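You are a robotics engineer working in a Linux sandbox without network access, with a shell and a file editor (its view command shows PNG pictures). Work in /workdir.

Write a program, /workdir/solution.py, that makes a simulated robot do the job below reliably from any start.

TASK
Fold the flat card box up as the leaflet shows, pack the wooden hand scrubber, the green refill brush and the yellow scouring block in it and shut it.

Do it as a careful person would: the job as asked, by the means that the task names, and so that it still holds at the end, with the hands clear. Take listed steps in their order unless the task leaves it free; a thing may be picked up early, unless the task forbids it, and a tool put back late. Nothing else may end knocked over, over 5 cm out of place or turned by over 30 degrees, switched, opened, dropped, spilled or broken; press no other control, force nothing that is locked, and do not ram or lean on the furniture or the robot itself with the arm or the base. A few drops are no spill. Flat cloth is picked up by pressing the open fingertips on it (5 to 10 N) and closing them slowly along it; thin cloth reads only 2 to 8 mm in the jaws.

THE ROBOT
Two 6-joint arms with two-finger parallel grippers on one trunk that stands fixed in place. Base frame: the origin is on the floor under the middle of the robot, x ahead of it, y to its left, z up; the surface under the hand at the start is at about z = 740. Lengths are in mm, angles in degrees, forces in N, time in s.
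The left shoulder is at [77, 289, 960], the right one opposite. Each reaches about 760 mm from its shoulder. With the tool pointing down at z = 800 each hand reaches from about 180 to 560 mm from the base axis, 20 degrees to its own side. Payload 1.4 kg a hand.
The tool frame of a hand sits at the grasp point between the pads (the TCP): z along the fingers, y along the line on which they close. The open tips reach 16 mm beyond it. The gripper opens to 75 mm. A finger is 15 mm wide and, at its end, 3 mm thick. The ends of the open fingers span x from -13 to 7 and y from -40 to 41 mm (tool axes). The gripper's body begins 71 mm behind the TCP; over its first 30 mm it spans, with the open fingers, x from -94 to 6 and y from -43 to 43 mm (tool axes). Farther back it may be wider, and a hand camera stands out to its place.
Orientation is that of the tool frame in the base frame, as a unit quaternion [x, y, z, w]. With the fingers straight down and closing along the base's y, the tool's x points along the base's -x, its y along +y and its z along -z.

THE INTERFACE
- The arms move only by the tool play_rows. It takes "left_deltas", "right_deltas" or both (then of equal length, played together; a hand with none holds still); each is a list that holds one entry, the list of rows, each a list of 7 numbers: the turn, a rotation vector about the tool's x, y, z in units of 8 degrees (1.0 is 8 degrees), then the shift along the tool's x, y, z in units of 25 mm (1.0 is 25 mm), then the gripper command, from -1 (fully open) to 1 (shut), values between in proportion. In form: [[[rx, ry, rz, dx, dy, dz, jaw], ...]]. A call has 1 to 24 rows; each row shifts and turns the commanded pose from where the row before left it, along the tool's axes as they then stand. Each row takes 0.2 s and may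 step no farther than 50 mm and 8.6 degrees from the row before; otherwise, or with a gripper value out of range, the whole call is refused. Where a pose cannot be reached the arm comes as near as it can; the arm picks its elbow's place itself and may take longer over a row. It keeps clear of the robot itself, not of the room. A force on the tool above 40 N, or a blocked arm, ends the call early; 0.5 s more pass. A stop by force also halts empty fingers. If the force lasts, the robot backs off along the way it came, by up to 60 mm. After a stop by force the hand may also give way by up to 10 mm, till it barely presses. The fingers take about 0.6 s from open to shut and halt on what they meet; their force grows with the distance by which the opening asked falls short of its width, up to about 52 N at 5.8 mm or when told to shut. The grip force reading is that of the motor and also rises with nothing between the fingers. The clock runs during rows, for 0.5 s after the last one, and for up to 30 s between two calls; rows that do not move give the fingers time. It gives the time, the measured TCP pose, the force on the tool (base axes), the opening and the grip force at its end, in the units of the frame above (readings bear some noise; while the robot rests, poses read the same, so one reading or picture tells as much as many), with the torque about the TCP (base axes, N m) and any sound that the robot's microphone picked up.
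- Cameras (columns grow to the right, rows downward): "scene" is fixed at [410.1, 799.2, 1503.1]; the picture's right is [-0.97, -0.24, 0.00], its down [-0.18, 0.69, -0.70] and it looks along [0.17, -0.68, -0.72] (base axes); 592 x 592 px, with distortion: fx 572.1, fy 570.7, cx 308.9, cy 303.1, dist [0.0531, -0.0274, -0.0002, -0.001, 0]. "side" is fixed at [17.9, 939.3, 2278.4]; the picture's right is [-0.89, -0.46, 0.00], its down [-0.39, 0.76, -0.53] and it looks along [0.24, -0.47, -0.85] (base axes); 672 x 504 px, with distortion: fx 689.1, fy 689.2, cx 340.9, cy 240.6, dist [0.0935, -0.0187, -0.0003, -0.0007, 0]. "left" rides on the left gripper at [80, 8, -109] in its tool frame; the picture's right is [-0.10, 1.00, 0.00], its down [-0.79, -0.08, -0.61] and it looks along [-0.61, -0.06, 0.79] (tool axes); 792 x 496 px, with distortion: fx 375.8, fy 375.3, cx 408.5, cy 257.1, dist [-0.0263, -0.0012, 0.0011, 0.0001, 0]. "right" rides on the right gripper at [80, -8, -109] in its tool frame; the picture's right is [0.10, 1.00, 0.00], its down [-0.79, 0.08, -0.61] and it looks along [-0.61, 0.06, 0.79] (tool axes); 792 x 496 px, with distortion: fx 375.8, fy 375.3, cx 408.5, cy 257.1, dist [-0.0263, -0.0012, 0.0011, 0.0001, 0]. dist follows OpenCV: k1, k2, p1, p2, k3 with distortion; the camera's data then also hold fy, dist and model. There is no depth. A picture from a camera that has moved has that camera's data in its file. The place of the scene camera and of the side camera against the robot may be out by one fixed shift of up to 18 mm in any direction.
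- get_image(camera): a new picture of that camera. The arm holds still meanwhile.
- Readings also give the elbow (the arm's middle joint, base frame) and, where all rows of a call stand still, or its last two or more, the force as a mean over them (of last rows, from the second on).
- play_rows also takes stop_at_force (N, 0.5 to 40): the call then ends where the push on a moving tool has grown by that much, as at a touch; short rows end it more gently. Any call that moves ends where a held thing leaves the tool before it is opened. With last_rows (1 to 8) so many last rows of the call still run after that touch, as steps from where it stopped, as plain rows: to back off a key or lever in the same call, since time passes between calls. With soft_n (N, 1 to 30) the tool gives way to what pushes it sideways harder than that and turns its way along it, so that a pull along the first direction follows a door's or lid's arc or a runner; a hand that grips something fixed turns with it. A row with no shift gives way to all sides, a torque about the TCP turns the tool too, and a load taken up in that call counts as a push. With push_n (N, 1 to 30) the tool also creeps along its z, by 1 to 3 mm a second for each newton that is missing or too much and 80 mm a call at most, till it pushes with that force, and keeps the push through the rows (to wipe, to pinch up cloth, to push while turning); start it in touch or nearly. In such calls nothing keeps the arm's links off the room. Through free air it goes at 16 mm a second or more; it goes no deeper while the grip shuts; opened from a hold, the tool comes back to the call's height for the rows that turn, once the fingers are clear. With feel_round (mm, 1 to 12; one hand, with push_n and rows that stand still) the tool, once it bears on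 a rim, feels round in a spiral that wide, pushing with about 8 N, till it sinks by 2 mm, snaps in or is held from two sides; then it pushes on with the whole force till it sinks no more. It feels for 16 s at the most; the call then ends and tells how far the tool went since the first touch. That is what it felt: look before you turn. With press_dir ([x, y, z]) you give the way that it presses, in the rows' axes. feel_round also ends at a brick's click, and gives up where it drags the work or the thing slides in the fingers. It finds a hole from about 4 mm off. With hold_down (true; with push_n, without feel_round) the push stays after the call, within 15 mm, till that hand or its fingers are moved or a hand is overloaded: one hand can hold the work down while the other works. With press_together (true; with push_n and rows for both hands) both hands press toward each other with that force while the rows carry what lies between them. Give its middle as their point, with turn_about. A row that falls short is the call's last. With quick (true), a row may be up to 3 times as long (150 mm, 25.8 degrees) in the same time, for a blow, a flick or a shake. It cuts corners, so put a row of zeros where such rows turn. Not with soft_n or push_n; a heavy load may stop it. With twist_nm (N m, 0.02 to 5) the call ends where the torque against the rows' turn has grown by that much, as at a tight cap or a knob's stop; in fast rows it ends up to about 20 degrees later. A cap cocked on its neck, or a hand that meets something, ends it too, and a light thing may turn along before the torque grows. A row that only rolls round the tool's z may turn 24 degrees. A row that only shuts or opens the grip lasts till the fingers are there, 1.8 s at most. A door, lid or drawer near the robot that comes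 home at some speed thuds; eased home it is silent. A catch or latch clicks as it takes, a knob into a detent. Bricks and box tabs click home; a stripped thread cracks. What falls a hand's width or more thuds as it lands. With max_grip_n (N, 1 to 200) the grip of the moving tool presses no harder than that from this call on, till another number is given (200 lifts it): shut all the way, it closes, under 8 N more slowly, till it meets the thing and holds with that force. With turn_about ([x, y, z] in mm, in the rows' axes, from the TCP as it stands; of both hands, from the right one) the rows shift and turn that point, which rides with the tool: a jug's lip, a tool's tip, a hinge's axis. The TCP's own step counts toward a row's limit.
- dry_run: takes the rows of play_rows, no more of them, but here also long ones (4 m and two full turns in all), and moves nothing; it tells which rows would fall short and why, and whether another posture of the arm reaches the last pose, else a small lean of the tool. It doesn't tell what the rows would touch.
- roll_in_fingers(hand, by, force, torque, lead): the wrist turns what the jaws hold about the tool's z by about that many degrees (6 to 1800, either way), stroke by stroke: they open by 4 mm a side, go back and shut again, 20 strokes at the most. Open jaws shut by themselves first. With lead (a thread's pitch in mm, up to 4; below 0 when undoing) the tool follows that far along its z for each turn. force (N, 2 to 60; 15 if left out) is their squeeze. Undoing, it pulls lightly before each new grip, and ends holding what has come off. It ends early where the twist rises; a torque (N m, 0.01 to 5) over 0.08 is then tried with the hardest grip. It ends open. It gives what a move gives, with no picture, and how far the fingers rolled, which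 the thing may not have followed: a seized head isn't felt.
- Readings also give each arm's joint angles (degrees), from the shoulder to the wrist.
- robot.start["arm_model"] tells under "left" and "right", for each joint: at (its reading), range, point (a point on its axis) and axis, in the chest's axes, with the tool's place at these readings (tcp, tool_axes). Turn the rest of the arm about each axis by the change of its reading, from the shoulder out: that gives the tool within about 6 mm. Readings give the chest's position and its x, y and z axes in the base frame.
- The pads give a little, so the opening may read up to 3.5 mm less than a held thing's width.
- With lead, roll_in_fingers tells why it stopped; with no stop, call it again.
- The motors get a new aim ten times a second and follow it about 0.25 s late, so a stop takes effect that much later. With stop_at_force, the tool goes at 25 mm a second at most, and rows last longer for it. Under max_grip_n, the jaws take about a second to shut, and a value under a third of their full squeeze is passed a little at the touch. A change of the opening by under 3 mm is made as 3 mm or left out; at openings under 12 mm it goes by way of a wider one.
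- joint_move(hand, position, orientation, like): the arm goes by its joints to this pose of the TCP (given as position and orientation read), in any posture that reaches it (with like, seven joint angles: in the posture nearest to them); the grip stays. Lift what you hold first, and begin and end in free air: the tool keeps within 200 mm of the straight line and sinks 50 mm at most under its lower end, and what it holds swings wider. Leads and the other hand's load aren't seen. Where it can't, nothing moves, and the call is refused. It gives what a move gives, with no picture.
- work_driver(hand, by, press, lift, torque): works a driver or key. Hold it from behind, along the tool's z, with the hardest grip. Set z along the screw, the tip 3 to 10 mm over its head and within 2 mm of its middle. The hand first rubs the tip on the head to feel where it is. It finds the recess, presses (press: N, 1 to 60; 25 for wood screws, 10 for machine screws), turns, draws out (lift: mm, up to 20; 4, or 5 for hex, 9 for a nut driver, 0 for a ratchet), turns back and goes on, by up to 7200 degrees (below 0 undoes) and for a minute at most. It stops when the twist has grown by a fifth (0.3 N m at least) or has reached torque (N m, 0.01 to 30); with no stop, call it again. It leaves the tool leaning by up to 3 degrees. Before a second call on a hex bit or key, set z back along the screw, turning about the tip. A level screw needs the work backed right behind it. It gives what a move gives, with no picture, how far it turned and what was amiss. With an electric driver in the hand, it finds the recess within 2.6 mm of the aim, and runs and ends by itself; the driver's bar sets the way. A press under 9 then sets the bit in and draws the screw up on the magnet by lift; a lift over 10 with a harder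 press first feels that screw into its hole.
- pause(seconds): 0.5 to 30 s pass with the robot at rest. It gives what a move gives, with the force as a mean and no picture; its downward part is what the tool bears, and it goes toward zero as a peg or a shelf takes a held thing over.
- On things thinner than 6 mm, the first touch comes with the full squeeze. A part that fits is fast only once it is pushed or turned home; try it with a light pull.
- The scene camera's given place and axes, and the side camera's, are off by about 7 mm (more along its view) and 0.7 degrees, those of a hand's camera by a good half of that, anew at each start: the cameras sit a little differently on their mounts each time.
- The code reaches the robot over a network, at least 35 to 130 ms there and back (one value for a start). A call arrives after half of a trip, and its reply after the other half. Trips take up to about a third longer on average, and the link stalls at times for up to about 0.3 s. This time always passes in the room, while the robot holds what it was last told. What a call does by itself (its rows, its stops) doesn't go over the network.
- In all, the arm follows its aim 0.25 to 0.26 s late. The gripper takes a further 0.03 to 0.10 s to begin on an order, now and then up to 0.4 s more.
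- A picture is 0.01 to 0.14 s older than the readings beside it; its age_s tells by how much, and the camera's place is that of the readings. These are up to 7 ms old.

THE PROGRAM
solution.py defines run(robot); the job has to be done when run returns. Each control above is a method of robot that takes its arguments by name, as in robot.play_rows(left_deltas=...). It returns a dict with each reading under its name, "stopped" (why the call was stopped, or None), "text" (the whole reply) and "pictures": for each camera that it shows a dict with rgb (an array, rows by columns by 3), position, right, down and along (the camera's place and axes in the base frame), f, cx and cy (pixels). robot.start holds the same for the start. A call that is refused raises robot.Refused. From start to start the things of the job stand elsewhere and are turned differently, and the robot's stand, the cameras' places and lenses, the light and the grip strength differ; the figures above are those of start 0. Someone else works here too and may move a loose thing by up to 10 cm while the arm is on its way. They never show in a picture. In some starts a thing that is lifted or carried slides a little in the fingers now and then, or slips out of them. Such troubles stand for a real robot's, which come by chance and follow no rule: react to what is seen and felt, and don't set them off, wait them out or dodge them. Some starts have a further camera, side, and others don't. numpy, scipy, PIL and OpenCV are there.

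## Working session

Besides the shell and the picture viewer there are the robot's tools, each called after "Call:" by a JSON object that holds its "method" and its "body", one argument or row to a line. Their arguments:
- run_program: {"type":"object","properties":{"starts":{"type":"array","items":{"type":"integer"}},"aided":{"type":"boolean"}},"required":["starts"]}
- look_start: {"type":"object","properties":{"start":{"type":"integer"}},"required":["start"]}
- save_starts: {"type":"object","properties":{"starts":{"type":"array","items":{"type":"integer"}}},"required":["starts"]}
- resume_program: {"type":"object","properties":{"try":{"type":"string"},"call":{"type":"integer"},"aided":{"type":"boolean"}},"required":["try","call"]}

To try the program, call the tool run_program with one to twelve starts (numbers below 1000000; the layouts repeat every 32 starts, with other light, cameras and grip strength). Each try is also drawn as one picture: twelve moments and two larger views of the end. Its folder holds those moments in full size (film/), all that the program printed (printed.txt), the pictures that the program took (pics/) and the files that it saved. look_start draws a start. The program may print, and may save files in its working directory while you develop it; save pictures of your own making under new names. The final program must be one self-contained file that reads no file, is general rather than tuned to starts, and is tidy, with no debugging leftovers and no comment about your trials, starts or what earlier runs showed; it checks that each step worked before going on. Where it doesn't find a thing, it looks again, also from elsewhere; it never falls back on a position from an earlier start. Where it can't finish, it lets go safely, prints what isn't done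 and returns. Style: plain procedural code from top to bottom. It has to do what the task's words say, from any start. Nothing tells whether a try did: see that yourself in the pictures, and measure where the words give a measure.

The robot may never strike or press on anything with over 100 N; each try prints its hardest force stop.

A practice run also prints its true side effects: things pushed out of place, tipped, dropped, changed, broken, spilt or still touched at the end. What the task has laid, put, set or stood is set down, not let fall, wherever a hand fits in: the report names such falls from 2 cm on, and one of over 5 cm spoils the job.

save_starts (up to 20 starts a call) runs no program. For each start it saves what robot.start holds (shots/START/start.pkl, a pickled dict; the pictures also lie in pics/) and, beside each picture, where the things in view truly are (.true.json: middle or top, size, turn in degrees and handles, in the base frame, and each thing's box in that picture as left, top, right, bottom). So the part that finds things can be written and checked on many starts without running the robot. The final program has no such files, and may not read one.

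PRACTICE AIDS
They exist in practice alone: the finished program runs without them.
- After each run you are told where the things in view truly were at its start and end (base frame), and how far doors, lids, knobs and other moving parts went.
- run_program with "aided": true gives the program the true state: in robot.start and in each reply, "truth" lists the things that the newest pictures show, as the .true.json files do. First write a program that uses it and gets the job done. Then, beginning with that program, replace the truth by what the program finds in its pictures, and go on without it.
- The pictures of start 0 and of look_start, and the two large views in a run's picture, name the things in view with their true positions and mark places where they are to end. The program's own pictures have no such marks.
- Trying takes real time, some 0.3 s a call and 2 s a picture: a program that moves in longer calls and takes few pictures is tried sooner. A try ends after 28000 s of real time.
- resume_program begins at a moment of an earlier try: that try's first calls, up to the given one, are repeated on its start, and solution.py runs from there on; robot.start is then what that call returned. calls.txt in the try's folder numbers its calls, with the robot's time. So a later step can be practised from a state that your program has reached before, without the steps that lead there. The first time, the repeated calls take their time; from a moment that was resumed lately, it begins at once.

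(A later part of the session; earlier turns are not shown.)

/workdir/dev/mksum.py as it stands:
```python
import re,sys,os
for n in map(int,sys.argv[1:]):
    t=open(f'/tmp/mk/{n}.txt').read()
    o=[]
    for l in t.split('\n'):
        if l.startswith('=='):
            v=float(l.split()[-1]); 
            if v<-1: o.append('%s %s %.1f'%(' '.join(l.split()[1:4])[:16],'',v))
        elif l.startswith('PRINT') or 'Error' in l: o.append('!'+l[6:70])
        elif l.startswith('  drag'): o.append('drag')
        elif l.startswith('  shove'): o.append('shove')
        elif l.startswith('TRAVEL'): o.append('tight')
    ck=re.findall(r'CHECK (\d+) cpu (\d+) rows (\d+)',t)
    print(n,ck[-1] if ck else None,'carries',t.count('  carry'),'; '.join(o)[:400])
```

```bash
cd /workdir/dev; pgrep -f mock2; ls; wc -l *.py | tail -40
```

```text
15422
15486
15487
15488
15489
a_geom.py
allmock.sh
b.sh
b_move.py
c_model.py
ck.sh
cl.py
d_fold.py
draw.py
ds.py
e_pack.py
ed.py
f_shut.py
final.py
g_see.py
h_start.py
harness.py
head.txt
i_items.py
j_look.py
k_main.py
maps.py
mk.sh
mk0.py
mksum.py
mock.py
mock2.py
off.py
old
parts.txt
pr.sh
realviews.py
sheet.py
sub.py
t1.py
t2.py
t3.py
t4.py
t5.py
t6.py
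t7.py
t8.py
t9.py
vlib.py
vs.py
x1.py
   197 a_geom.py
   165 b_move.py
   274 c_model.py
     9 cl.py
   581 d_fold.py
    11 draw.py
    11 ds.py
   133 e_pack.py
    12 ed.py
    81 f_shut.py
     9 final.py
   210 g_see.py
   171 h_start.py
    72 harness.py
    80 i_items.py
    59 j_look.py
   111 k_main.py
    36 maps.py
    33 mk0.py
    14 mksum.py
    30 mock.py
    38 mock2.py
    10 off.py
    15 realviews.py
    14 sheet.py
     8 sub.py
    12 t1.py
    15 t2.py
    11 t3.py
    19 t4.py
     9 t5.py
     6 t6.py
    16 t7.py
    16 t8.py
    12 t9.py
    28 vlib.py
    11 vs.py
    16 x1.py
  2555 total
```

```bash
cd /workdir/dev; python3 mksum.py 14 15 16 17 18 19 20 21 22 23 24 25 26 27 28 29 30 31 2>&1 | tail -60
```

```text
14 ('10', '72', '4580') carries 5 tight; !the yellow scouring block is no longer where it was; !the yellow scouring block is no longer where it was; !the green refill brush is no longer where it was; !the green refill brush is no longer where it was; !the wooden hand scrubber is no longer where it was; !the wooden hand scrubber is no longer where it was
15 ('10', '67', '4534') carries 5 !the yellow scouring block is no longer where it was; !the yellow scouring block is no longer where it was; !the green refill brush is no longer where it was; !the green refill brush is no longer where it was; !the wooden hand scrubber is no longer where it was; !the wooden hand scrubber is no longer where it was
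16 ('10', '81', '4247') carries 7 drag; right back ear  -1.5; right lid wing  -1.0
17 None carries 0 
18 None carries 0 
19 None carries 0 
20 ('10', '60', '4069') carries 4 
21 None carries 0 
22 None carries 0 
23 ('10', '58', '4013') carries 4 
24 ('10', '96', '4127') carries 6 right back ear  -1.1; tight
25 None carries 0 
26 ('10', '65', '4201') carries 5 
27 ('10', '80', '4343') carries 5 drag
28 ('10', '95', '4196') carries 6 right back ear  -1.5
29 ('10', '111', '4298') carries 7 drag; left side 151  -1.1; right back ear  -1.2
30 ('10', '83', '4185') carries 5 pack wooden hand  -1.5; shove
31 ('10', '87', '4269') carries 6 tight; pack wooden hand  -1.2; shove
```

```bash
cd /workdir/dev; cat head.txt a_geom.py b_move.py
```

```text
"""Folds the flat card box, packs the three things in it and shuts it.

The hand cameras first look at the flat blank from many postures, which gives each arm's errors. From then on a model
of the box is fitted to pictures after every stroke, and each stroke is planned on that model: one hand holds the card
down, the other one folds. Where the arms can't reach a crease, the box is slid to where they can.
"""
import cv2
import numpy as np
from scipy.ndimage import binary_closing, binary_fill_holes, binary_opening, distance_transform_edt, map_coordinates
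from scipy.optimize import least_squares
from scipy.spatial.distance import cdist
from scipy.spatial.transform import Rotation

HANDS = ('left', 'right')
SIDE = {'left': 1, 'right': -1}
OTHER = {'left': 'right', 'right': 'left'}
TABLE = 740.
S = {}  # what is known so far: the robot, each hand, the box


class Setback(Exception):
    """A step did not work."""


# ---------------------------------------------------------------- poses (4 x 4, any batch shape)

def vec(*parts):
    return np.stack(np.broadcast_arrays(*[np.asarray(p, float) for p in parts]), -1)


def shift(t):
    t = np.asarray(t, float)
    T = np.zeros(t.shape[:-1] + (4, 4)) + np.eye(4)
    T[..., :3, 3] = t
    return T


def turn(v):
    """Rotation by a rotation vector in degrees."""
    v = np.radians(v)
    T = shift(0 * v)
    T[..., :3, :3] = Rotation.from_rotvec(v.reshape(-1, 3)).as_matrix().reshape(v.shape + (3,))
    return T


def turn_of(T):
    return np.degrees(Rotation.from_matrix(T[:3, :3]).as_rotvec())


def axis_turn(i, j, angle):
    a = np.radians(angle)
    T = np.zeros(np.shape(a) + (4, 4)) + np.eye(4)
    T[..., i, i] = T[..., j, j] = np.cos(a)
    T[..., j, i] = np.sin(a)
    T[..., i, j] = -np.sin(a)
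    return T


def rx(angle):
    return axis_turn(1, 2, angle)


def ry(angle):
    return axis_turn(2, 0, angle)


def rz(angle):
    return axis_turn(0, 1, angle)


def inv(T):
    return np.linalg.inv(T)


def apply(T, X):
    """Carries the points X (n x 3, or one) by T."""
    X = np.asarray(X, float)
    t = T[..., :3, 3] if X.ndim == 1 else T[..., None, :3, 3]
    return X @ np.swapaxes(T[..., :3, :3], -1, -2) + t


def between(A, B, t):
    t = np.asarray(t, float)[..., None]
    return shift(t * (B - A)[:3, 3]) @ A @ turn(t * turn_of(inv(A) @ B))


def nudge(x, about):
    return shift(x[:3] + about) @ turn(x[3:6]) @ shift(-about)


def norm(v):
    return np.linalg.norm(v, axis=-1)


def cosd(a):
    return np.cos(np.radians(a))


def sind(a):
    return np.sin(np.radians(a))


def atand(y, x):
    return np.degrees(np.arctan2(y, x))


def wrap(a):
    return (a + 180) % 360 - 180


def first(items):
    return items[0]


def second(items):
    return items[1]


def join(*groups):
    return [np.concatenate(parts) for parts in zip(*groups)]


def leaning(P):
    """Tool orientations from rows of (lean toward x, lean toward y, roll): where the wrist goes."""
    return turn(vec(-P[..., 1], P[..., 0], 0)) @ rz(P[..., 2]) @ DOWN


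def backed(T, distance):
    return T @ shift([0, 0, -distance])


DOWN = ry(180)


# ---------------------------------------------------------------- the arm

LIMITS = np.array([[-148, 173], [-88, 118], [25, 175], [-88, 88], [2, 178], [-118, 118]], float)
UPPER, FORE, WRIST, TOOL = 264., np.array([245., 0, 60]), 74., np.array([44., 0, 166.25])
FRICTION = np.array([.42, 1.3, .9, .85, .85, .65])  # degrees of lag at which a joint starts to move
STIFFNESS = np.radians([80, 80, 80, 10, 10, 10]) * 1000  # N mm a degree
FLEX = .1  # share of a load's deflection that the links add to the motors'
TIP = np.array([1.3, 0, 15.5])  # between the fingertips, tool frame


def shoulder(h):
    return np.array([60., 300 * SIDE[h], 960])


def links(h, q):
    """Frames of the six joints and of the TCP."""
    s, q = SIDE[h], np.moveaxis(np.asarray(q, float), -1, 0)
    F = [shift(shoulder(h)) @ rz(-s * q[0])]
    F.append(F[-1] @ shift([20, 0, 0]) @ ry(q[1]))
    F.append(F[-1] @ shift([0, 0, UPPER]) @ ry(q[2] - 90))
    F.append(F[-1] @ shift(FORE) @ ry(q[3] - 90))
    F.append(F[-1] @ shift([0, 0, -WRIST]) @ rx(s * (q[4] - 90)))
    F.append(F[-1] @ rz(s * q[5]))
    return F + [F[-1] @ DOWN @ shift(TOOL)]


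def fk(h, q):
    return links(h, q)[6]


def jacobian(h, q, point):
    """Shift (mm) and turn of a point of the tool for each radian of each joint."""
    F, s = links(h, q), SIDE[h]
    axes = [f[..., :3, i] * k for f, i, k in zip(F, (2, 1, 1, 1, 0, 2), (-s, 1, 1, 1, s, s))]
    shifts = [np.cross(axis, apply(F[6], point) - f[..., :3, 3]) for f, axis in zip(F, axes)]
    return np.concatenate([np.stack(shifts, -1), np.stack(axes, -1)], -2)


def ik(h, T):
    s, w = SIDE[h], apply(T, -TOOL) - shoulder(h)
    heading = atand(w[..., 1], w[..., 0])
    L = rz(-heading) @ T
    roll = np.degrees(np.arcsin(np.clip(L[..., 1, 2], -1, 1)))
    pitch = atand(-L[..., 0, 2], -L[..., 2, 2])
    out = norm(w[..., :2]) - 20 + WRIST * sind(pitch)
    up = w[..., 2] + WRIST * cosd(pitch)
    d, fore = np.hypot(out, up), norm(FORE)
    q2 = atand(out, up) - np.degrees(np.arccos(np.clip((UPPER**2 + d * d - fore**2) / (2 * UPPER * d), -1, 1)))
    elbow = np.degrees(np.arccos(np.clip((UPPER**2 + fore**2 - d * d) / (2 * UPPER * fore), -1, 1)))
    q3 = 180 + atand(FORE[2], FORE[0]) - elbow - np.maximum(d - UPPER - fore, 0)
    M = rx(-roll) @ ry(-pitch) @ L @ DOWN
    return vec(-s * heading, q2, q3, pitch + 180 - q2 - q3, 90 + s * roll, s * atand(M[..., 1, 0], M[..., 0, 0]))


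def margin(q):
    return np.minimum(q - LIMITS[:, 0], LIMITS[:, 1] - q).min(-1)


def true_pose(h, q=None, cal=None):
    """Where the TCP really is. cal holds the joints' offsets and the shifts of shoulder and tool."""
    cal = S[h]['cal'] if cal is None else cal
    q = S[h]['q'] - FLEX * S[h]['load'] if q is None else q
    return shift(cal[6:9]) @ fk(h, q + cal[:6]) @ shift(cal[9:])


def joints(h, T):
    cal = S[h]['cal']
    return ik(h, shift(-cal[6:9]) @ T @ shift(-cal[9:])) - cal[:6]


# ---------------------------------------------------------------- moving

def read_pose(h):
    T = shift(S['reply'][h + '_position'])
    T[:3, :3] = Rotation.from_quat(S['reply'][h + '_orientation']).as_matrix()
    return T


def listen(reply):
    S['clicks'] += str(reply.get('heard')).count('click')


def read(reply):
    """Takes in a reply; the pose reading refines the rounded joint angles."""
    S['reply'] = reply
    listen(reply)
    for h in HANDS:
        q = np.delete(reply[h + '_joint angles'], 2)
        T, T0 = read_pose(h), fk(h, q)
        miss = np.r_[(T - T0)[:3, 3], np.radians(turn_of(T @ inv(T0)))]
        weight = np.repeat([10, 1000], 3)
        A = np.vstack([np.radians(jacobian(h, q, np.zeros(3))) * weight[:, None], np.eye(6) * 30])
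        S[h]['q'] = q + np.linalg.lstsq(A, np.r_[miss * weight, np.zeros(6)], rcond=None)[0]


def relax(h):
    """Commands the pose in which the arm stands: after a stop its last command is unknown."""
    hand, reply = S[h], S['reply']
    hand['command'], hand['load'] = hand['q'].copy(), np.zeros(6)
    try:
        read(S['robot'].joint_move(hand=h, position=list(reply[h + '_position']),
                                   orientation=list(reply[h + '_orientation']), like=list(reply[h + '_joint angles'])))
    except S['robot'].Refused:
        debug('REFUSED')
        read(S['robot'].pause(seconds=.5))


def send(h, commands, gaps=None, retries=3, **options):
    """Plays joint commands, one a row (more where the step is long), with the openings in mm. A stop ends the
    push of both arms, so it is taken up again: by this arm only if that was not what held it up."""
    hand, rows, path = S[h], [], [S[h]['command']]
    for i, q in enumerate(commands):
        q = np.clip(q, LIMITS[:, 0] + [1, 1, -9, 1, 1, 1], LIMITS[:, 1] - 1)
        step = inv(fk(h, path[-1])) @ fk(h, q)
        n = int(max(norm(step[:3, 3]) / 42, norm(turn_of(step)) / 7.5)) + 1
        path += list(np.linspace(path[-1], q, n + 1)[1:])
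        if gaps is not None:
            hand['gap'] = float(gaps[min(i, len(gaps) - 1)])
        T = fk(h, path[-n - 1:])
        for step in inv(T[:-1]) @ T[1:]:
            rows.append(np.r_[turn_of(step) / 8, step[:3, 3] / 25, 1 - hand['gap'] / 37.5].tolist())
    for i in range(0, len(rows), 24):
        hand['command'] = path[min(i + 24, len(rows))]
        read(S['robot'].play_rows(**{h + '_deltas': [rows[i:i + 24]]}, **options))
        debug_reply()
        stopped, text = S['reply']['stopped'] or '', S['reply']['text']
        if stopped or 'out of reach' in text:
            harmless = 'held thing' in stopped or OTHER[h] + ' hand' in stopped if stopped else 'from this posture' in text
            for arm in (OTHER[h], h):
                wanted, load, share = S[arm]['command'], S[arm]['load'], .8 if arm + ' hand): the force' in stopped else 1
                relax(arm)
                if retries and (harmless or arm != h):
                    send(arm, [wanted - (1 - share) * load] * 2, retries=retries - 1)
                    S[arm]['load'] = share * load
            if not (harmless and retries):
                raise Setback(f'the {h} arm was held up')


def load_for(h, q, force, point=TIP):
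    """The joints' deflection with which a point of the tool pushes with this force."""
    return (np.asarray(force, float)[..., None] * jacobian(h, q, point)[..., :3, :]).sum(-2) / STIFFNESS


def follow(h, path, gaps=None, load=0., tail=2):
    """Runs through joint positions, with the lag of friction and of a load added in advance."""
    hand, commands = S[h], []
    last = hand['q'] - FLEX * hand['load']
    drag = np.clip((hand['command'] - hand['q'] - hand['load']) / FRICTION, -1, 1)
    loads = np.broadcast_to(load, np.shape(path))
    for q, load in zip(path, loads):
        drag = np.clip(drag + (q - last) / .15 + (load - hand['load']) / FRICTION, -1, 1)
        commands.append(q + FRICTION * drag + (1 + FLEX) * load)
        last, hand['load'] = q, load
    send(h, commands + commands[-1:] * tail, gaps)


def settle(h, q):
    """Takes out what is left of the lag, in free air."""
    hand = S[h]
    for _ in range(4):
        if norm(apply(fk(h, q), TIP) - apply(fk(h, hand['q']), TIP)) < 1.2:
            break
        miss, lag = q - hand['q'], hand['command'] - hand['q']
        command = np.where(lag * np.sign(miss) > .75 * FRICTION, hand['command'] + .9 * miss,
                           q + .85 * FRICTION * np.sign(miss))
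        send(h, [np.where(np.abs(miss) < .08, hand['command'], command)] * 2)


def line(h, T, step=15):
    A = true_pose(h)
    swing = np.abs(joints(h, T) - joints(h, A))
    n = int(max(norm((T - A)[:3, 3]) / step, norm(turn_of(inv(A) @ T)) / 6, *swing[:4] / 3)) + 1
    return joints(h, between(A, T, np.arange(1, n + 1) / n))


def go(h, T, step=15, gap=None, force=(0, 0, 0), point=TIP, exact=False):
    """Moves along a straight line; a force builds up on the way, an earlier one fades."""
    path = line(h, T, step)
    load = np.linspace(S[h]['load'], load_for(h, path[-1], force, point), len(path) + 1)[1:]
    follow(h, path, None if gap is None else [gap], load)
    if exact:
        settle(h, path[-1])


def slack(h, q):
    """The force at the fingertips that each joint's friction stands for."""
    return np.linalg.pinv(np.swapaxes(jacobian(h, q, TIP), -1, -2))[..., :3, :] * STIFFNESS * FRICTION


def split_load(h, q, load, point):
    """A load as a force at this point of the tool, and what that leaves over."""
    force = np.linalg.lstsq(load_for(h, q, np.eye(3), point).T, load, rcond=None)[0]
    return force, np.clip(load - load_for(h, q, force, point), -2, 2)


def lag(h, q, point):
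    """How far a point of the tool is from where these joint angles would put it."""
    miss = apply(fk(h, q), point) - apply(fk(h, S[h]['q'] - FLEX * S[h]['load']), point)
    if norm(miss) > 30:
        raise Setback(f'the {h} hand is far off its path')
    return miss


def push(h, poses, ways, force, gaps=None, most=12., point=TIP, beside=(0, 0, 0)):
    """Moves through poses while pushing along these ways, and with a set force beside that. Gives the force that the
    lag at the end calls for."""
    path = joints(h, poses)
    loads, steady = load_for(h, path, ways, point), load_for(h, path, beside, point)
    follow(h, path, gaps, force * loads + steady, tail=1)
    give = ways[-1] @ jacobian(h, path[-1], point)[:3] @ np.radians(loads[-1])
    force = np.clip(force + .8 * lag(h, path[-1], point) @ ways[-1] / give, 0, most)
    follow(h, path[-1:], None, force * loads[-1] + steady[-1], tail=1)
    return force


def servo(h, poses, gaps=None, most=12., down=99., gain=.8, point=TIP):
    """Moves through poses against a load, which is learnt from the lag and kept under most (N), downward
    under down."""
    path = joints(h, poses)
    force, rest = split_load(h, S[h]['q'], S[h]['load'], point)
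    follow(h, path, gaps, load_for(h, path, force, point) + rest, tail=1)
    lag(h, path[-1], point)
    force, rest = split_load(h, path[-1], (1 + gain * FLEX) * S[h]['load'] + gain * (path[-1] - S[h]['q']), point)
    force[2] = max(force[2], -down)
    follow(h, path[-1:], None, load_for(h, path[-1], force * min(1, most / (norm(force) + 1e-6)), point) + rest, tail=1)
    debug(' [%.0fN %.1f]' % (norm(force), opening(h)), end='')


def set_gap(h, gap, grip=200):
    send(h, [S[h]['command']] * 5, [gap], max_grip_n=grip)


def opening(h):
    return S['reply'][h + '_finger_gap']
```

```bash
cd /workdir/dev; cat c_model.py j_look.py k_main.py
```

```text
# ---------------------------------------------------------------- the box
# The blank's frame has its origin under the middle of the base, y toward the lid and z up. A panel has a parent,
# the direction in which it leaves its crease, the crease's distance and an outline. A state of the box gives its
# place (x, y, yaw), how far it is tipped onto its back and each panel's angle; the values may be arrays.

CARD = 3.
PLACE = ('x', 'y', 'yaw')
UP = np.array([0, 0, 1.])


def mirrored(half):
    return half + [(-x, y) for x, y in half[::-1]]


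PANELS = {
    'base': (None, (0, 0), 0, mirrored([(96.5, -76.6), (96.5, 76.4)])),
    'front wall': ('base', (0, -1), 76.6, mirrored([(97, -129.8), (97, -76.6)])),
    'wall top': ('front wall', (0, -1), 129.8, mirrored([(94.5, -136.6), (94.5, -129.8)])),
    'inner wall': ('wall top', (0, -1), 136.6, mirrored([(93, -187.3), (94.3, -136.6)])),
    'back wall': ('base', (0, 1), 76.4, mirrored([(97, 76.4), (97, 129.3)])),
    'lid': ('back wall', (0, 1), 129.3, mirrored([(92, 129.3), (92, 272.2)])),
    'lid flap': ('lid', (0, 1), 272.2, mirrored([(88, 272.2), (77, 317)])),
}
for hand_name in HANDS:
    sx = -SIDE[hand_name]
    for part, parent, way, crease, outline in (
            ('side', 'base', (sx, 0), 96.5, [(96.5, -74), (150, -74), (150, 74), (96.5, 74)]),
            ('front ear', hand_name + ' side', (0, -1), 73.2,
             [(100, -132), (139.5, -132), (148, -112.5), (148, -73.2), (100, -73.2)]),
            ('back ear', hand_name + ' side', (0, 1), 73.2,
             [(100, 73.2), (148, 73.2), (148, 112.5), (139.5, 132), (100, 132)]),
            ('lid wing', 'lid', (sx, 0), 92,
             [(92, 132), (103, 137), (115, 147), (126, 160), (133, 172), (137, 185), (137, 248), (92, 265)])):
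        PANELS[hand_name + ' ' + part] = (parent, way, crease, [(sx * x, y) for x, y in outline[::sx]])

SIDES, EARS, WINGS = ([name for name in PANELS if name.endswith(kind)] for kind in ('side', 'ear', 'wing'))

# On the flat blank: x out along the panel, y along its crease, z up.
CREASES = {name: rz(atand(dy, dx)) @ shift([distance, 0, CARD / 2]) for name, (_, (dx, dy), distance, _) in PANELS.items()}


def state(changes):
    return {**S['box'], **changes}


def stages(changes, at):
    """The states at these places along a chain of changes; place 0 is the present state."""
    chain = [S['box']]
    for change in changes:
        chain.append({**chain[-1], **change})
    return {key: np.interp(at, np.arange(len(chain)), [box[key] for box in chain]) for key in S['box']}


def blank_pose(box=None):
    box = box or S['box']
    return shift(vec(box['x'], box['y'], TABLE)) @ rz(box['yaw'])


def folded(name, angle):
    return CREASES[name] @ ry(-np.asarray(angle, float)) @ inv(CREASES[name])


def panel_poses(box=None):
    """For each panel, what carries it from the flat blank to its place in the robot's frame."""
    box = box or S['box']
    poses = {'base': blank_pose(box) @ folded('back wall', -box['tip'])}
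    for name, (parent, *_) in PANELS.items():
        if parent:
            poses[name] = poses[parent] @ folded(name, box[name])
    return poses


def plane(name, box=None):
    """The crease frame of a panel, turned with the panel."""
    return panel_poses(box)[name] @ CREASES[name]


def hinge(name):
    """The crease frame of a panel as it would be with the panel unfolded."""
    return plane(name, state({name: 0}))


def face(name, box, radius, along=0., off=0.):
    """The point at a distance off from the outer face of a panel."""
    return (plane(name, box) @ shift(vec(radius, along, -CARD / 2 - np.asarray(off, float))))[..., :3, 3]


def lying():
    return [name for name, T in panel_poses().items() if T[2, 2] > .99 and T[2, 3] < TABLE + 15]


# ---------------------------------------------------------------- clearance (the arm as a set of balls)

FINGER_SECTIONS = [(15.5, -4.2, 6.8, 2.4), (-13, -26, 8.6, 7), (-29, -38.5, 9, 12), (-47, -62, 10, 19),
                   (-64, -94, 10, 27)]  # z, least x, most x, thickness
GRID = vec(*np.mgrid[100:1001:5, -600:751:5], TABLE)  # places on the table
TIP_BALLS = 18  # the first balls are those of the fingers' ends


def finger_section(z):
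    sections = np.array(FINGER_SECTIONS[::-1])
    return [np.interp(z, sections[:, 0], sections[:, i]) for i in (1, 2, 3)]


def tool_balls(h):
    """Rows of middle, radius and the way in which the ball moves as the jaws open."""
    balls = []
    for z, n in ((12, 3), (0, 3), (-13, 3), (-28, 3), (-45, 4), (-63, 5)):
        x0, x1, thick = finger_section(z)
        r = thick / 2 + .5
        balls += [(x, s * thick / 2, z, r, s) for x in np.linspace(x0 + r, x1 - r, n) for s in (1, -1)]
    balls += [(x, y, -87, 18, 0) for x in (-78, -44, -10) for y in (-27, 0, 27)]
    balls += [(-44, 0, z, 31, 0) for z in (-115, -145, -175)]
    balls += [(x, 0, -120, 8, 0) for x in (0, 20, 40, 60)] + [(87, 8 * SIDE[h], -117, 18, 0)]
    return np.array(balls)


TOOL_BALLS = {h: tool_balls(h) for h in HANDS}
LINK_BALLS = [(4, np.array([(64, 0, 0, 37)])), (3, np.array([(0, 0, 0, 44)])),
              (2, np.array([(0, 0, 0, 50)] + [(x, 0, 60, 38) for x in (40, 90, 140, 190)])),
              (1, np.array([(0, 0, z, 42) for z in (70, 135, 200)]))]


def arm_balls(h, q, gap):
    """Middles and radii."""
    F, tool = links(h, q + S[h]['cal'][:6]), TOOL_BALLS[h]
    middles = [apply(F[6], tool[:, :3] + vec(0, np.multiply.outer(gap, tool[:, 4]) / 2, 0))]
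    middles += [apply(F[i], balls[:, :3]) for i, balls in LINK_BALLS]
    return np.concatenate(middles, -2) + S[h]['cal'][6:9], np.concatenate([tool[:, 3]] + [b[:, 3] for _, b in LINK_BALLS])


def box_distance(points, box=None, skip=()):
    least = np.full(points.shape[:-1], 1e6)
    for name, T in panel_poses(box).items():
        if name not in skip:
            outline = np.array(PANELS[name][3])
            X = apply(inv(T), points)
            X -= np.clip(X, np.r_[outline.min(0), 0], np.r_[outline.max(0), CARD])
            least = np.minimum(least, np.einsum('...i,...i', X, X))
    return np.sqrt(least)


def body_distance(points):
    """To the plate that carries the arms, and to the trunk below it."""
    plate = np.hypot(np.maximum(points[..., 0] - 196, 0), np.maximum(np.abs(points[..., 2] - 853) - 45, 0))
    return np.minimum(plate, np.hypot(np.maximum(norm(points[..., :2]) - 120, 0), np.maximum(points[..., 2] - 853, 0)))


def cell_of(points):
    return (points[..., :2] - GRID[0, 0, :2]) / 5


def room_distance(points):
    """To the robot's body and to what stands on the table."""
    i, j = np.moveaxis(np.clip(cell_of(points) + .5, 0, np.array(GRID.shape[:2]) - 1).astype(int), -1, 0)
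    least = body_distance(points)
    for height, beside in S['clutter']:
        least = np.minimum(least, np.hypot(beside[i, j], np.maximum(points[..., 2] - TABLE - height, 0)))
    return least


def arm_distance(points, balls):
    middles, radii = balls
    parts = np.array_split(points.reshape(-1, 3), points.size // 1000 + 1)
    return np.concatenate([(cdist(part, middles) - radii).min(1) for part in parts]).reshape(points.shape[:-1])


def other_arm(h):
    return arm_balls(OTHER[h], S[OTHER[h]]['q'], opening(OTHER[h]))


def clearance(h, q, gap, box=None, other=None, skip=(), tips=True):
    """Least distance of the arm from box, room and other arm. With tips False the fingers' ends may touch box and
    table, and with 'tray' among what to skip they may go in among the things there."""
    middles, radii = arm_balls(h, q, gap)
    near, room = np.minimum(box_distance(middles, box, skip), middles[..., 2] - TABLE), room_distance(middles)
    near[..., :0 if tips else TIP_BALLS] = room[..., :TIP_BALLS * ('tray' in skip)] = 1e3
    apart = arm_distance(middles, other) - 12 if other else 1e3
    return (np.minimum(np.minimum(near, room), apart) - radii).min(-1)


RIM = {name: np.array([(*X, 0) for a, b in zip(outline, np.roll(outline, 1, 0))
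                       for X in np.linspace(a, b, int(norm(b - a) / 40) + 1, endpoint=False)])
       for name, (*_, outline) in PANELS.items()}


def box_middle(box=None):
    """The centre of mass."""
    areas = {name: cv2.contourArea(np.float32(outline)) for name, (*_, outline) in PANELS.items()}
    return sum(areas[name] * apply(T, RIM[name].mean(0)) for name, T in panel_poses(box).items()) / sum(areas.values())


def box_room(box):
    """How far the box is from anything in the room, and from tipping over the table's edge."""
    rooms = [room_distance(apply(T, RIM[name])).min(-1) for name, T in panel_poses(box).items()]
    return np.min(rooms + [box_middle(box)[..., 0] - S['edge'] - 30], 0)


def search(score, low, high):
    """The best set of parameters within bounds, and its score; score takes many sets at once."""
    rng = np.random.default_rng(S['attempt'])
    low, high = np.array(low, float), np.array(high, float)
    X = rng.uniform(low, high, (400, len(low)))
    for spread in (.2, .12, .08, .05, .03, .02):
        best = X[np.argsort(-score(X))[:8]]
        X = np.vstack([best, np.clip(np.repeat(best, 12, 0) + rng.normal(0, spread, (96, len(low))) * (high - low),
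                                     low, high)])
    scores = score(X)
    return X[scores.argmax()], scores.max()


def merit(q, clear, wanted=12):
    """0 where the joints and the clearance leave enough to spare, about -1 where they leave nothing."""
    return np.minimum(margin(q) / 10 - 1, 0) + np.minimum(clear / wanted - 1, 0)


def stand_off(h, T, distance):
    """The pose so far back along the fingers; at the edge of its reach the hand tilts about the fingertips."""
    def poses(P):
        return backed(T, distance) @ shift(TIP) @ turn(P) @ shift(-TIP)

    def spare(P):
        q = joints(h, poses(P))
        middles, radii = arm_balls(h, q, 0)
        return np.minimum(margin(q) - 4, 0) + np.minimum((body_distance(middles) - radii).min(-1), 0) / 3

    if spare(np.zeros(3)) == 0:
        return backed(T, distance)
    return poses(search(lambda P: spare(P) - norm(P) / 5, [-25] * 3, [25] * 3)[0])


def back_off(h, distance):
    go(h, stand_off(h, true_pose(h), distance))


PARKED = np.array([-30, 0, 95, 70, 90, 0.])


def travel(h, goal, gap=None):
    """Takes the arm through free air to these joint angles, by a detour where need be."""
    middles, radii = arm_balls(h, goal, 75)
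    if 'holds' not in S[OTHER[h]] and (arm_distance(middles, other_arm(h)) - radii).min() < 45:
        park(OTHER[h])
    start, other = S[h]['q'], other_arm(h)
    gaps = {opening(h), opening(h) if gap is None else gap}
    rng = np.random.default_rng(0)

    def clear(q):
        return np.min([clearance(h, q, g, other=other) for g in gaps], 0)

    t = np.linspace(0, 1, 25)[:, None]
    rise = min(norm(middles - arm_balls(h, start, 75)[0]).max() / 3, 150) * t[:, 0]
    wanted = np.minimum(np.minimum(clear(start) + rise, clear(goal) + rise[::-1]) - 2, 25)
    routes = [np.broadcast_to(start, (25, 6)) + t * (goal - start)]
    for size in (4, 8, 16, 30, 45):
        if (clear(routes[0]) >= wanted).all():
            break
        bends = rng.normal(0, size, (2, 60, 1, 6))
        tries = routes[0] + 6 * t * (1 - t) * (bends[0] * t + bends[1] * (1 - t))
        tries = np.concatenate([routes[0][None], np.clip(tries, LIMITS[:, 0] + 2, LIMITS[:, 1] - 2)])
        length = norm(np.diff(tries, axis=1)).sum(1)
        routes = tries[np.argsort(length / 100 - np.minimum(clear(tries) - wanted, 0).min(1))]
    debug_tight(h, clear(routes[0]), wanted)
    route = routes[0]
    along = np.r_[0, np.cumsum(np.abs(np.diff(route, axis=0)).max(1) + 1e-6)]
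    n = int(along[-1] / 5) + 3
    at = along[-1] * (.6 * np.arange(1, n + 1) / n + .4 * sind(90 * np.arange(1, n + 1) / n)**2)
    follow(h, vec(*[np.interp(at, along, joint) for joint in route.T]), None if gap is None else [gap])


def park(h):
    if np.abs(S[h]['q'] - PARKED).max() > 4:
        travel(h, PARKED)


# ---------------------------------------------------------------- keeping track of the box

ANGLES = np.arange(0, 113, 4)
LOOKS = [(-10, 30, 0, 340), (-30, 15, 50, 400), (10, 40, -50, 400)]


def track(views, box, unsure):
    """Fits the box to the views; the creases just worked are searched over their whole range. Gives the state and
    the share of its silhouette that was found."""
    place = dict(x=12, y=12, yaw=5)
    box = fit_box(views, box, place, reaches=(20, 14, 10, 7))[0]
    for names, angles in unsure:
        box = scan_angles(views, box, names, angles)
    loose = {name: 5 for name in sorted(S['loose']) if box[name] != 0}
    box, _, _, found = fit_box(views, box, {**place, **loose}, reaches=(10, 7, 5, 4, 4))
    if box['tip']:
        box['tip'] = box['back wall'] = (box['tip'] + box['back wall']) / 2
    return box, sum(f.sum() for f in found) / (sum(len(f) for f in found) + 1)


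def look():
    """Finds the box anew with both hands' cameras, from other places if need be."""
    S['loose'].update(name for names, _ in S['unsure'] for name in names)
    shown = [(S['box'], S['loose'] | {'base'})]
    shown += [(with_angles(S['box'], names, angle), names) for names, angles in S['unsure'] for angle in angles[[0, -1]]]
    points = np.vstack([apply(T, RIM[name]) for box, names in shown for name, T in panel_poses(box).items() if name in names])
    every = [([name], ANGLES) for name in PANELS if name in S['loose']]
    for wanted in LOOKS:
        left = viewpoint('left', points, wanted)
        right = viewpoint('right', points, wanted, arm_balls('left', left, 75))
        travel('right', right, 0)
        travel('left', left, 0)
        views = [take_view(h) for h in HANDS]
        debug_views(views, True)
        box, share = track(views, S['box'], S['unsure'])
        if share < .7:
            moved = locate_box(views, S['box'], 125, 40)
            box, share = max((box, share), track(views, moved, S['unsure']), key=second)
        if share < .55:
            box, share = max((box, share), track(views, box, S['unsure'] + every), key=second)
        debug_box('look %.2f' % share, box)
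        if share > .55:
            S.update(box=box, unsure=[])
            return
    raise Setback('the box is not to be seen as it should be')


def approach(h, T, distance, gap):
    """Goes to within this distance of a pose and makes sure from there that the box is where it was."""
    travel(h, joints(h, stand_off(h, T, distance)), gap)
    view = take_view(h)
    box, _, _, (found,) = fit_box([view], S['box'], dict(x=4, y=4, yaw=2))
    debug_views([view], None)
    debug_box('glance %s %d/%d' % (h, found.sum(), len(found)), box, False)
    if len(found) > 25 and found.mean() < .3 or norm((blank_pose(box) - blank_pose())[:3, 3]) > 12:
        raise Setback('the box has moved')
    S['box'] = box


# ---------------------------------------------------------------- the job

def withdraw():
    """Takes the load off both hands, frees the fingers and backs them off."""
    for h in sorted(HANDS, key=lambda h: 'holds' in S[h]):
        S[h].pop('holds', None)
        try:
            unload(h)
            if opening(h) > 1:
                set_gap(h, min(opening(h) + 20, 75))
            if apply(true_pose(h), TIP)[2] < TABLE + 110 or clearance(h, S[h]['q'], opening(h)) < 30:
                back_off(h, 70)
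        except Setback as setback:
            print(setback)


def work(names, plan, act, goal, home, done):
    """Works on these creases till done(name, tries) holds for each, looking after every stroke. Where the arms
    can't do any of them as the box lies, it is moved toward home; a crease that springs back is bent farther."""
    tries, attempts, goals = dict.fromkeys(names, 0), dict.fromkeys(names, 0), dict.fromkeys(names, goal)

    def choose():
        plans = []
        for name in left:
            plans += [(*plan(h, name, goals[name]), name) for h in HANDS]
            if max(plans, key=first)[0] > GOOD:
                break
        return max(plans, key=first)

    for _ in range(2 * len(names) + 8):
        left = sorted((name for name in names if not done(name, tries[name])), key=attempts.get)
        if not left:
            return
        name, S['attempt'] = left[0], attempts[left[0]]
        try:
            value, *how, name = choose()
            if value < GOOD:
                debug('  in place', name, round(value, 2))
                relocate(home, lambda: choose()[0], value)
                value, *how, name = choose()
            if value < POOR:
                raise Setback(f'the {name} is out of reach')
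            debug('==', name, goals[name], *[a for a in how if np.size(a) < 9], round(value, 2))
            S['attempt'] = attempts[name]
            act(name, goals[name], *how)
            tries[name] += 1
            look()
            if goal > 100 and S['box'][name] > 60:
                goals[name] = min(goals[name] + 6, 168)
        except Setback as setback:
            print(setback)
            withdraw()
            look()
        attempts[name] += 1
    if not all(done(name, tries[name]) for name in left):
        raise Setback(f'the {" and the ".join(left)} could not be folded')


def reaches(angle):
    """The test that a crease has got so far; one that springs back each time is let off a little."""
    return lambda name, tries: S['box'][name] > angle - 4 * min(max(tries - 1, 0), 3)


def pack_all():
    S['attempt'] = 0
    for _ in range(14):
        left = [name for name in ITEMS if name not in S['packed']]
        if not left:
            return
        try:
            pack_next(next((name for name in left if best_grasp(name, S[name])[0] > GOOD), left[0]))
            S['attempt'] = 0
        except Setback as setback:
            attempt = S['attempt'] + 1
            print(setback)
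            withdraw()
            look()
            work(['lid'], plan_shut, lambda *_: None, 0, LID_HOME, lambda _, tries: tries)
            S['attempt'] = attempt
    raise Setback(f'the {" and the ".join(left)} could not be packed')


EAR_HOME, FRONT_HOME, TIP_HOME = (405, 100, -95), (380, 100, 0), (390, 110, -35)
WING_HOME, LID_HOME = (290, 110, -100), (390, 110, -8)
STEPS = [
    ('folding the sides up', lambda: work(SIDES, plan_side, fold_side, 151, EAR_HOME, reaches(78))),
    ('folding the ears in', lambda: work(EARS, plan_ear, fold_ear, 160, EAR_HOME, reaches(72))),
    ('setting the sides upright', lambda: work(SIDES, plan_upright, set_upright, 93, EAR_HOME, lambda name, tries: tries or S['box'][name] > 83)),
    ('rolling the front wall', lambda: work(['front wall'], plan_front, fold_front, 0, FRONT_HOME, lambda *_: S['seated'])),
    ('folding the back wall', lambda: work(['back wall'], plan_tipping, tip_tray, 0, TIP_HOME, lambda *_: S['box']['tip'] > 20)),
    ('folding the wings in', lambda: work(WINGS, plan_side, fold_side, 160, WING_HOME, reaches(86))),
    ('laying the tray down', lambda: work(['base'], plan_lowering, lower_tray, 0, LID_HOME, lambda *_: not S['box']['tip'])),
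    ('folding the flap in', lambda: work(['lid flap'], plan_flap, fold_flap, 0, LID_HOME, reaches(28))),
    ('packing', pack_all),
    ('shutting the lid', lambda: work(['lid'], plan_shut, shut_lid, 0, LID_HOME, reaches(82)))]


def run(robot):
    done = 0
    try:
        start_up(robot)
        for _, step in STEPS:
            step()
            done += 1
    except Setback as setback:
        print(f'{setback}. Not done:', ', '.join(name for name, _ in STEPS[done:]))
        withdraw()
    for h in HANDS:
        park(h)
```

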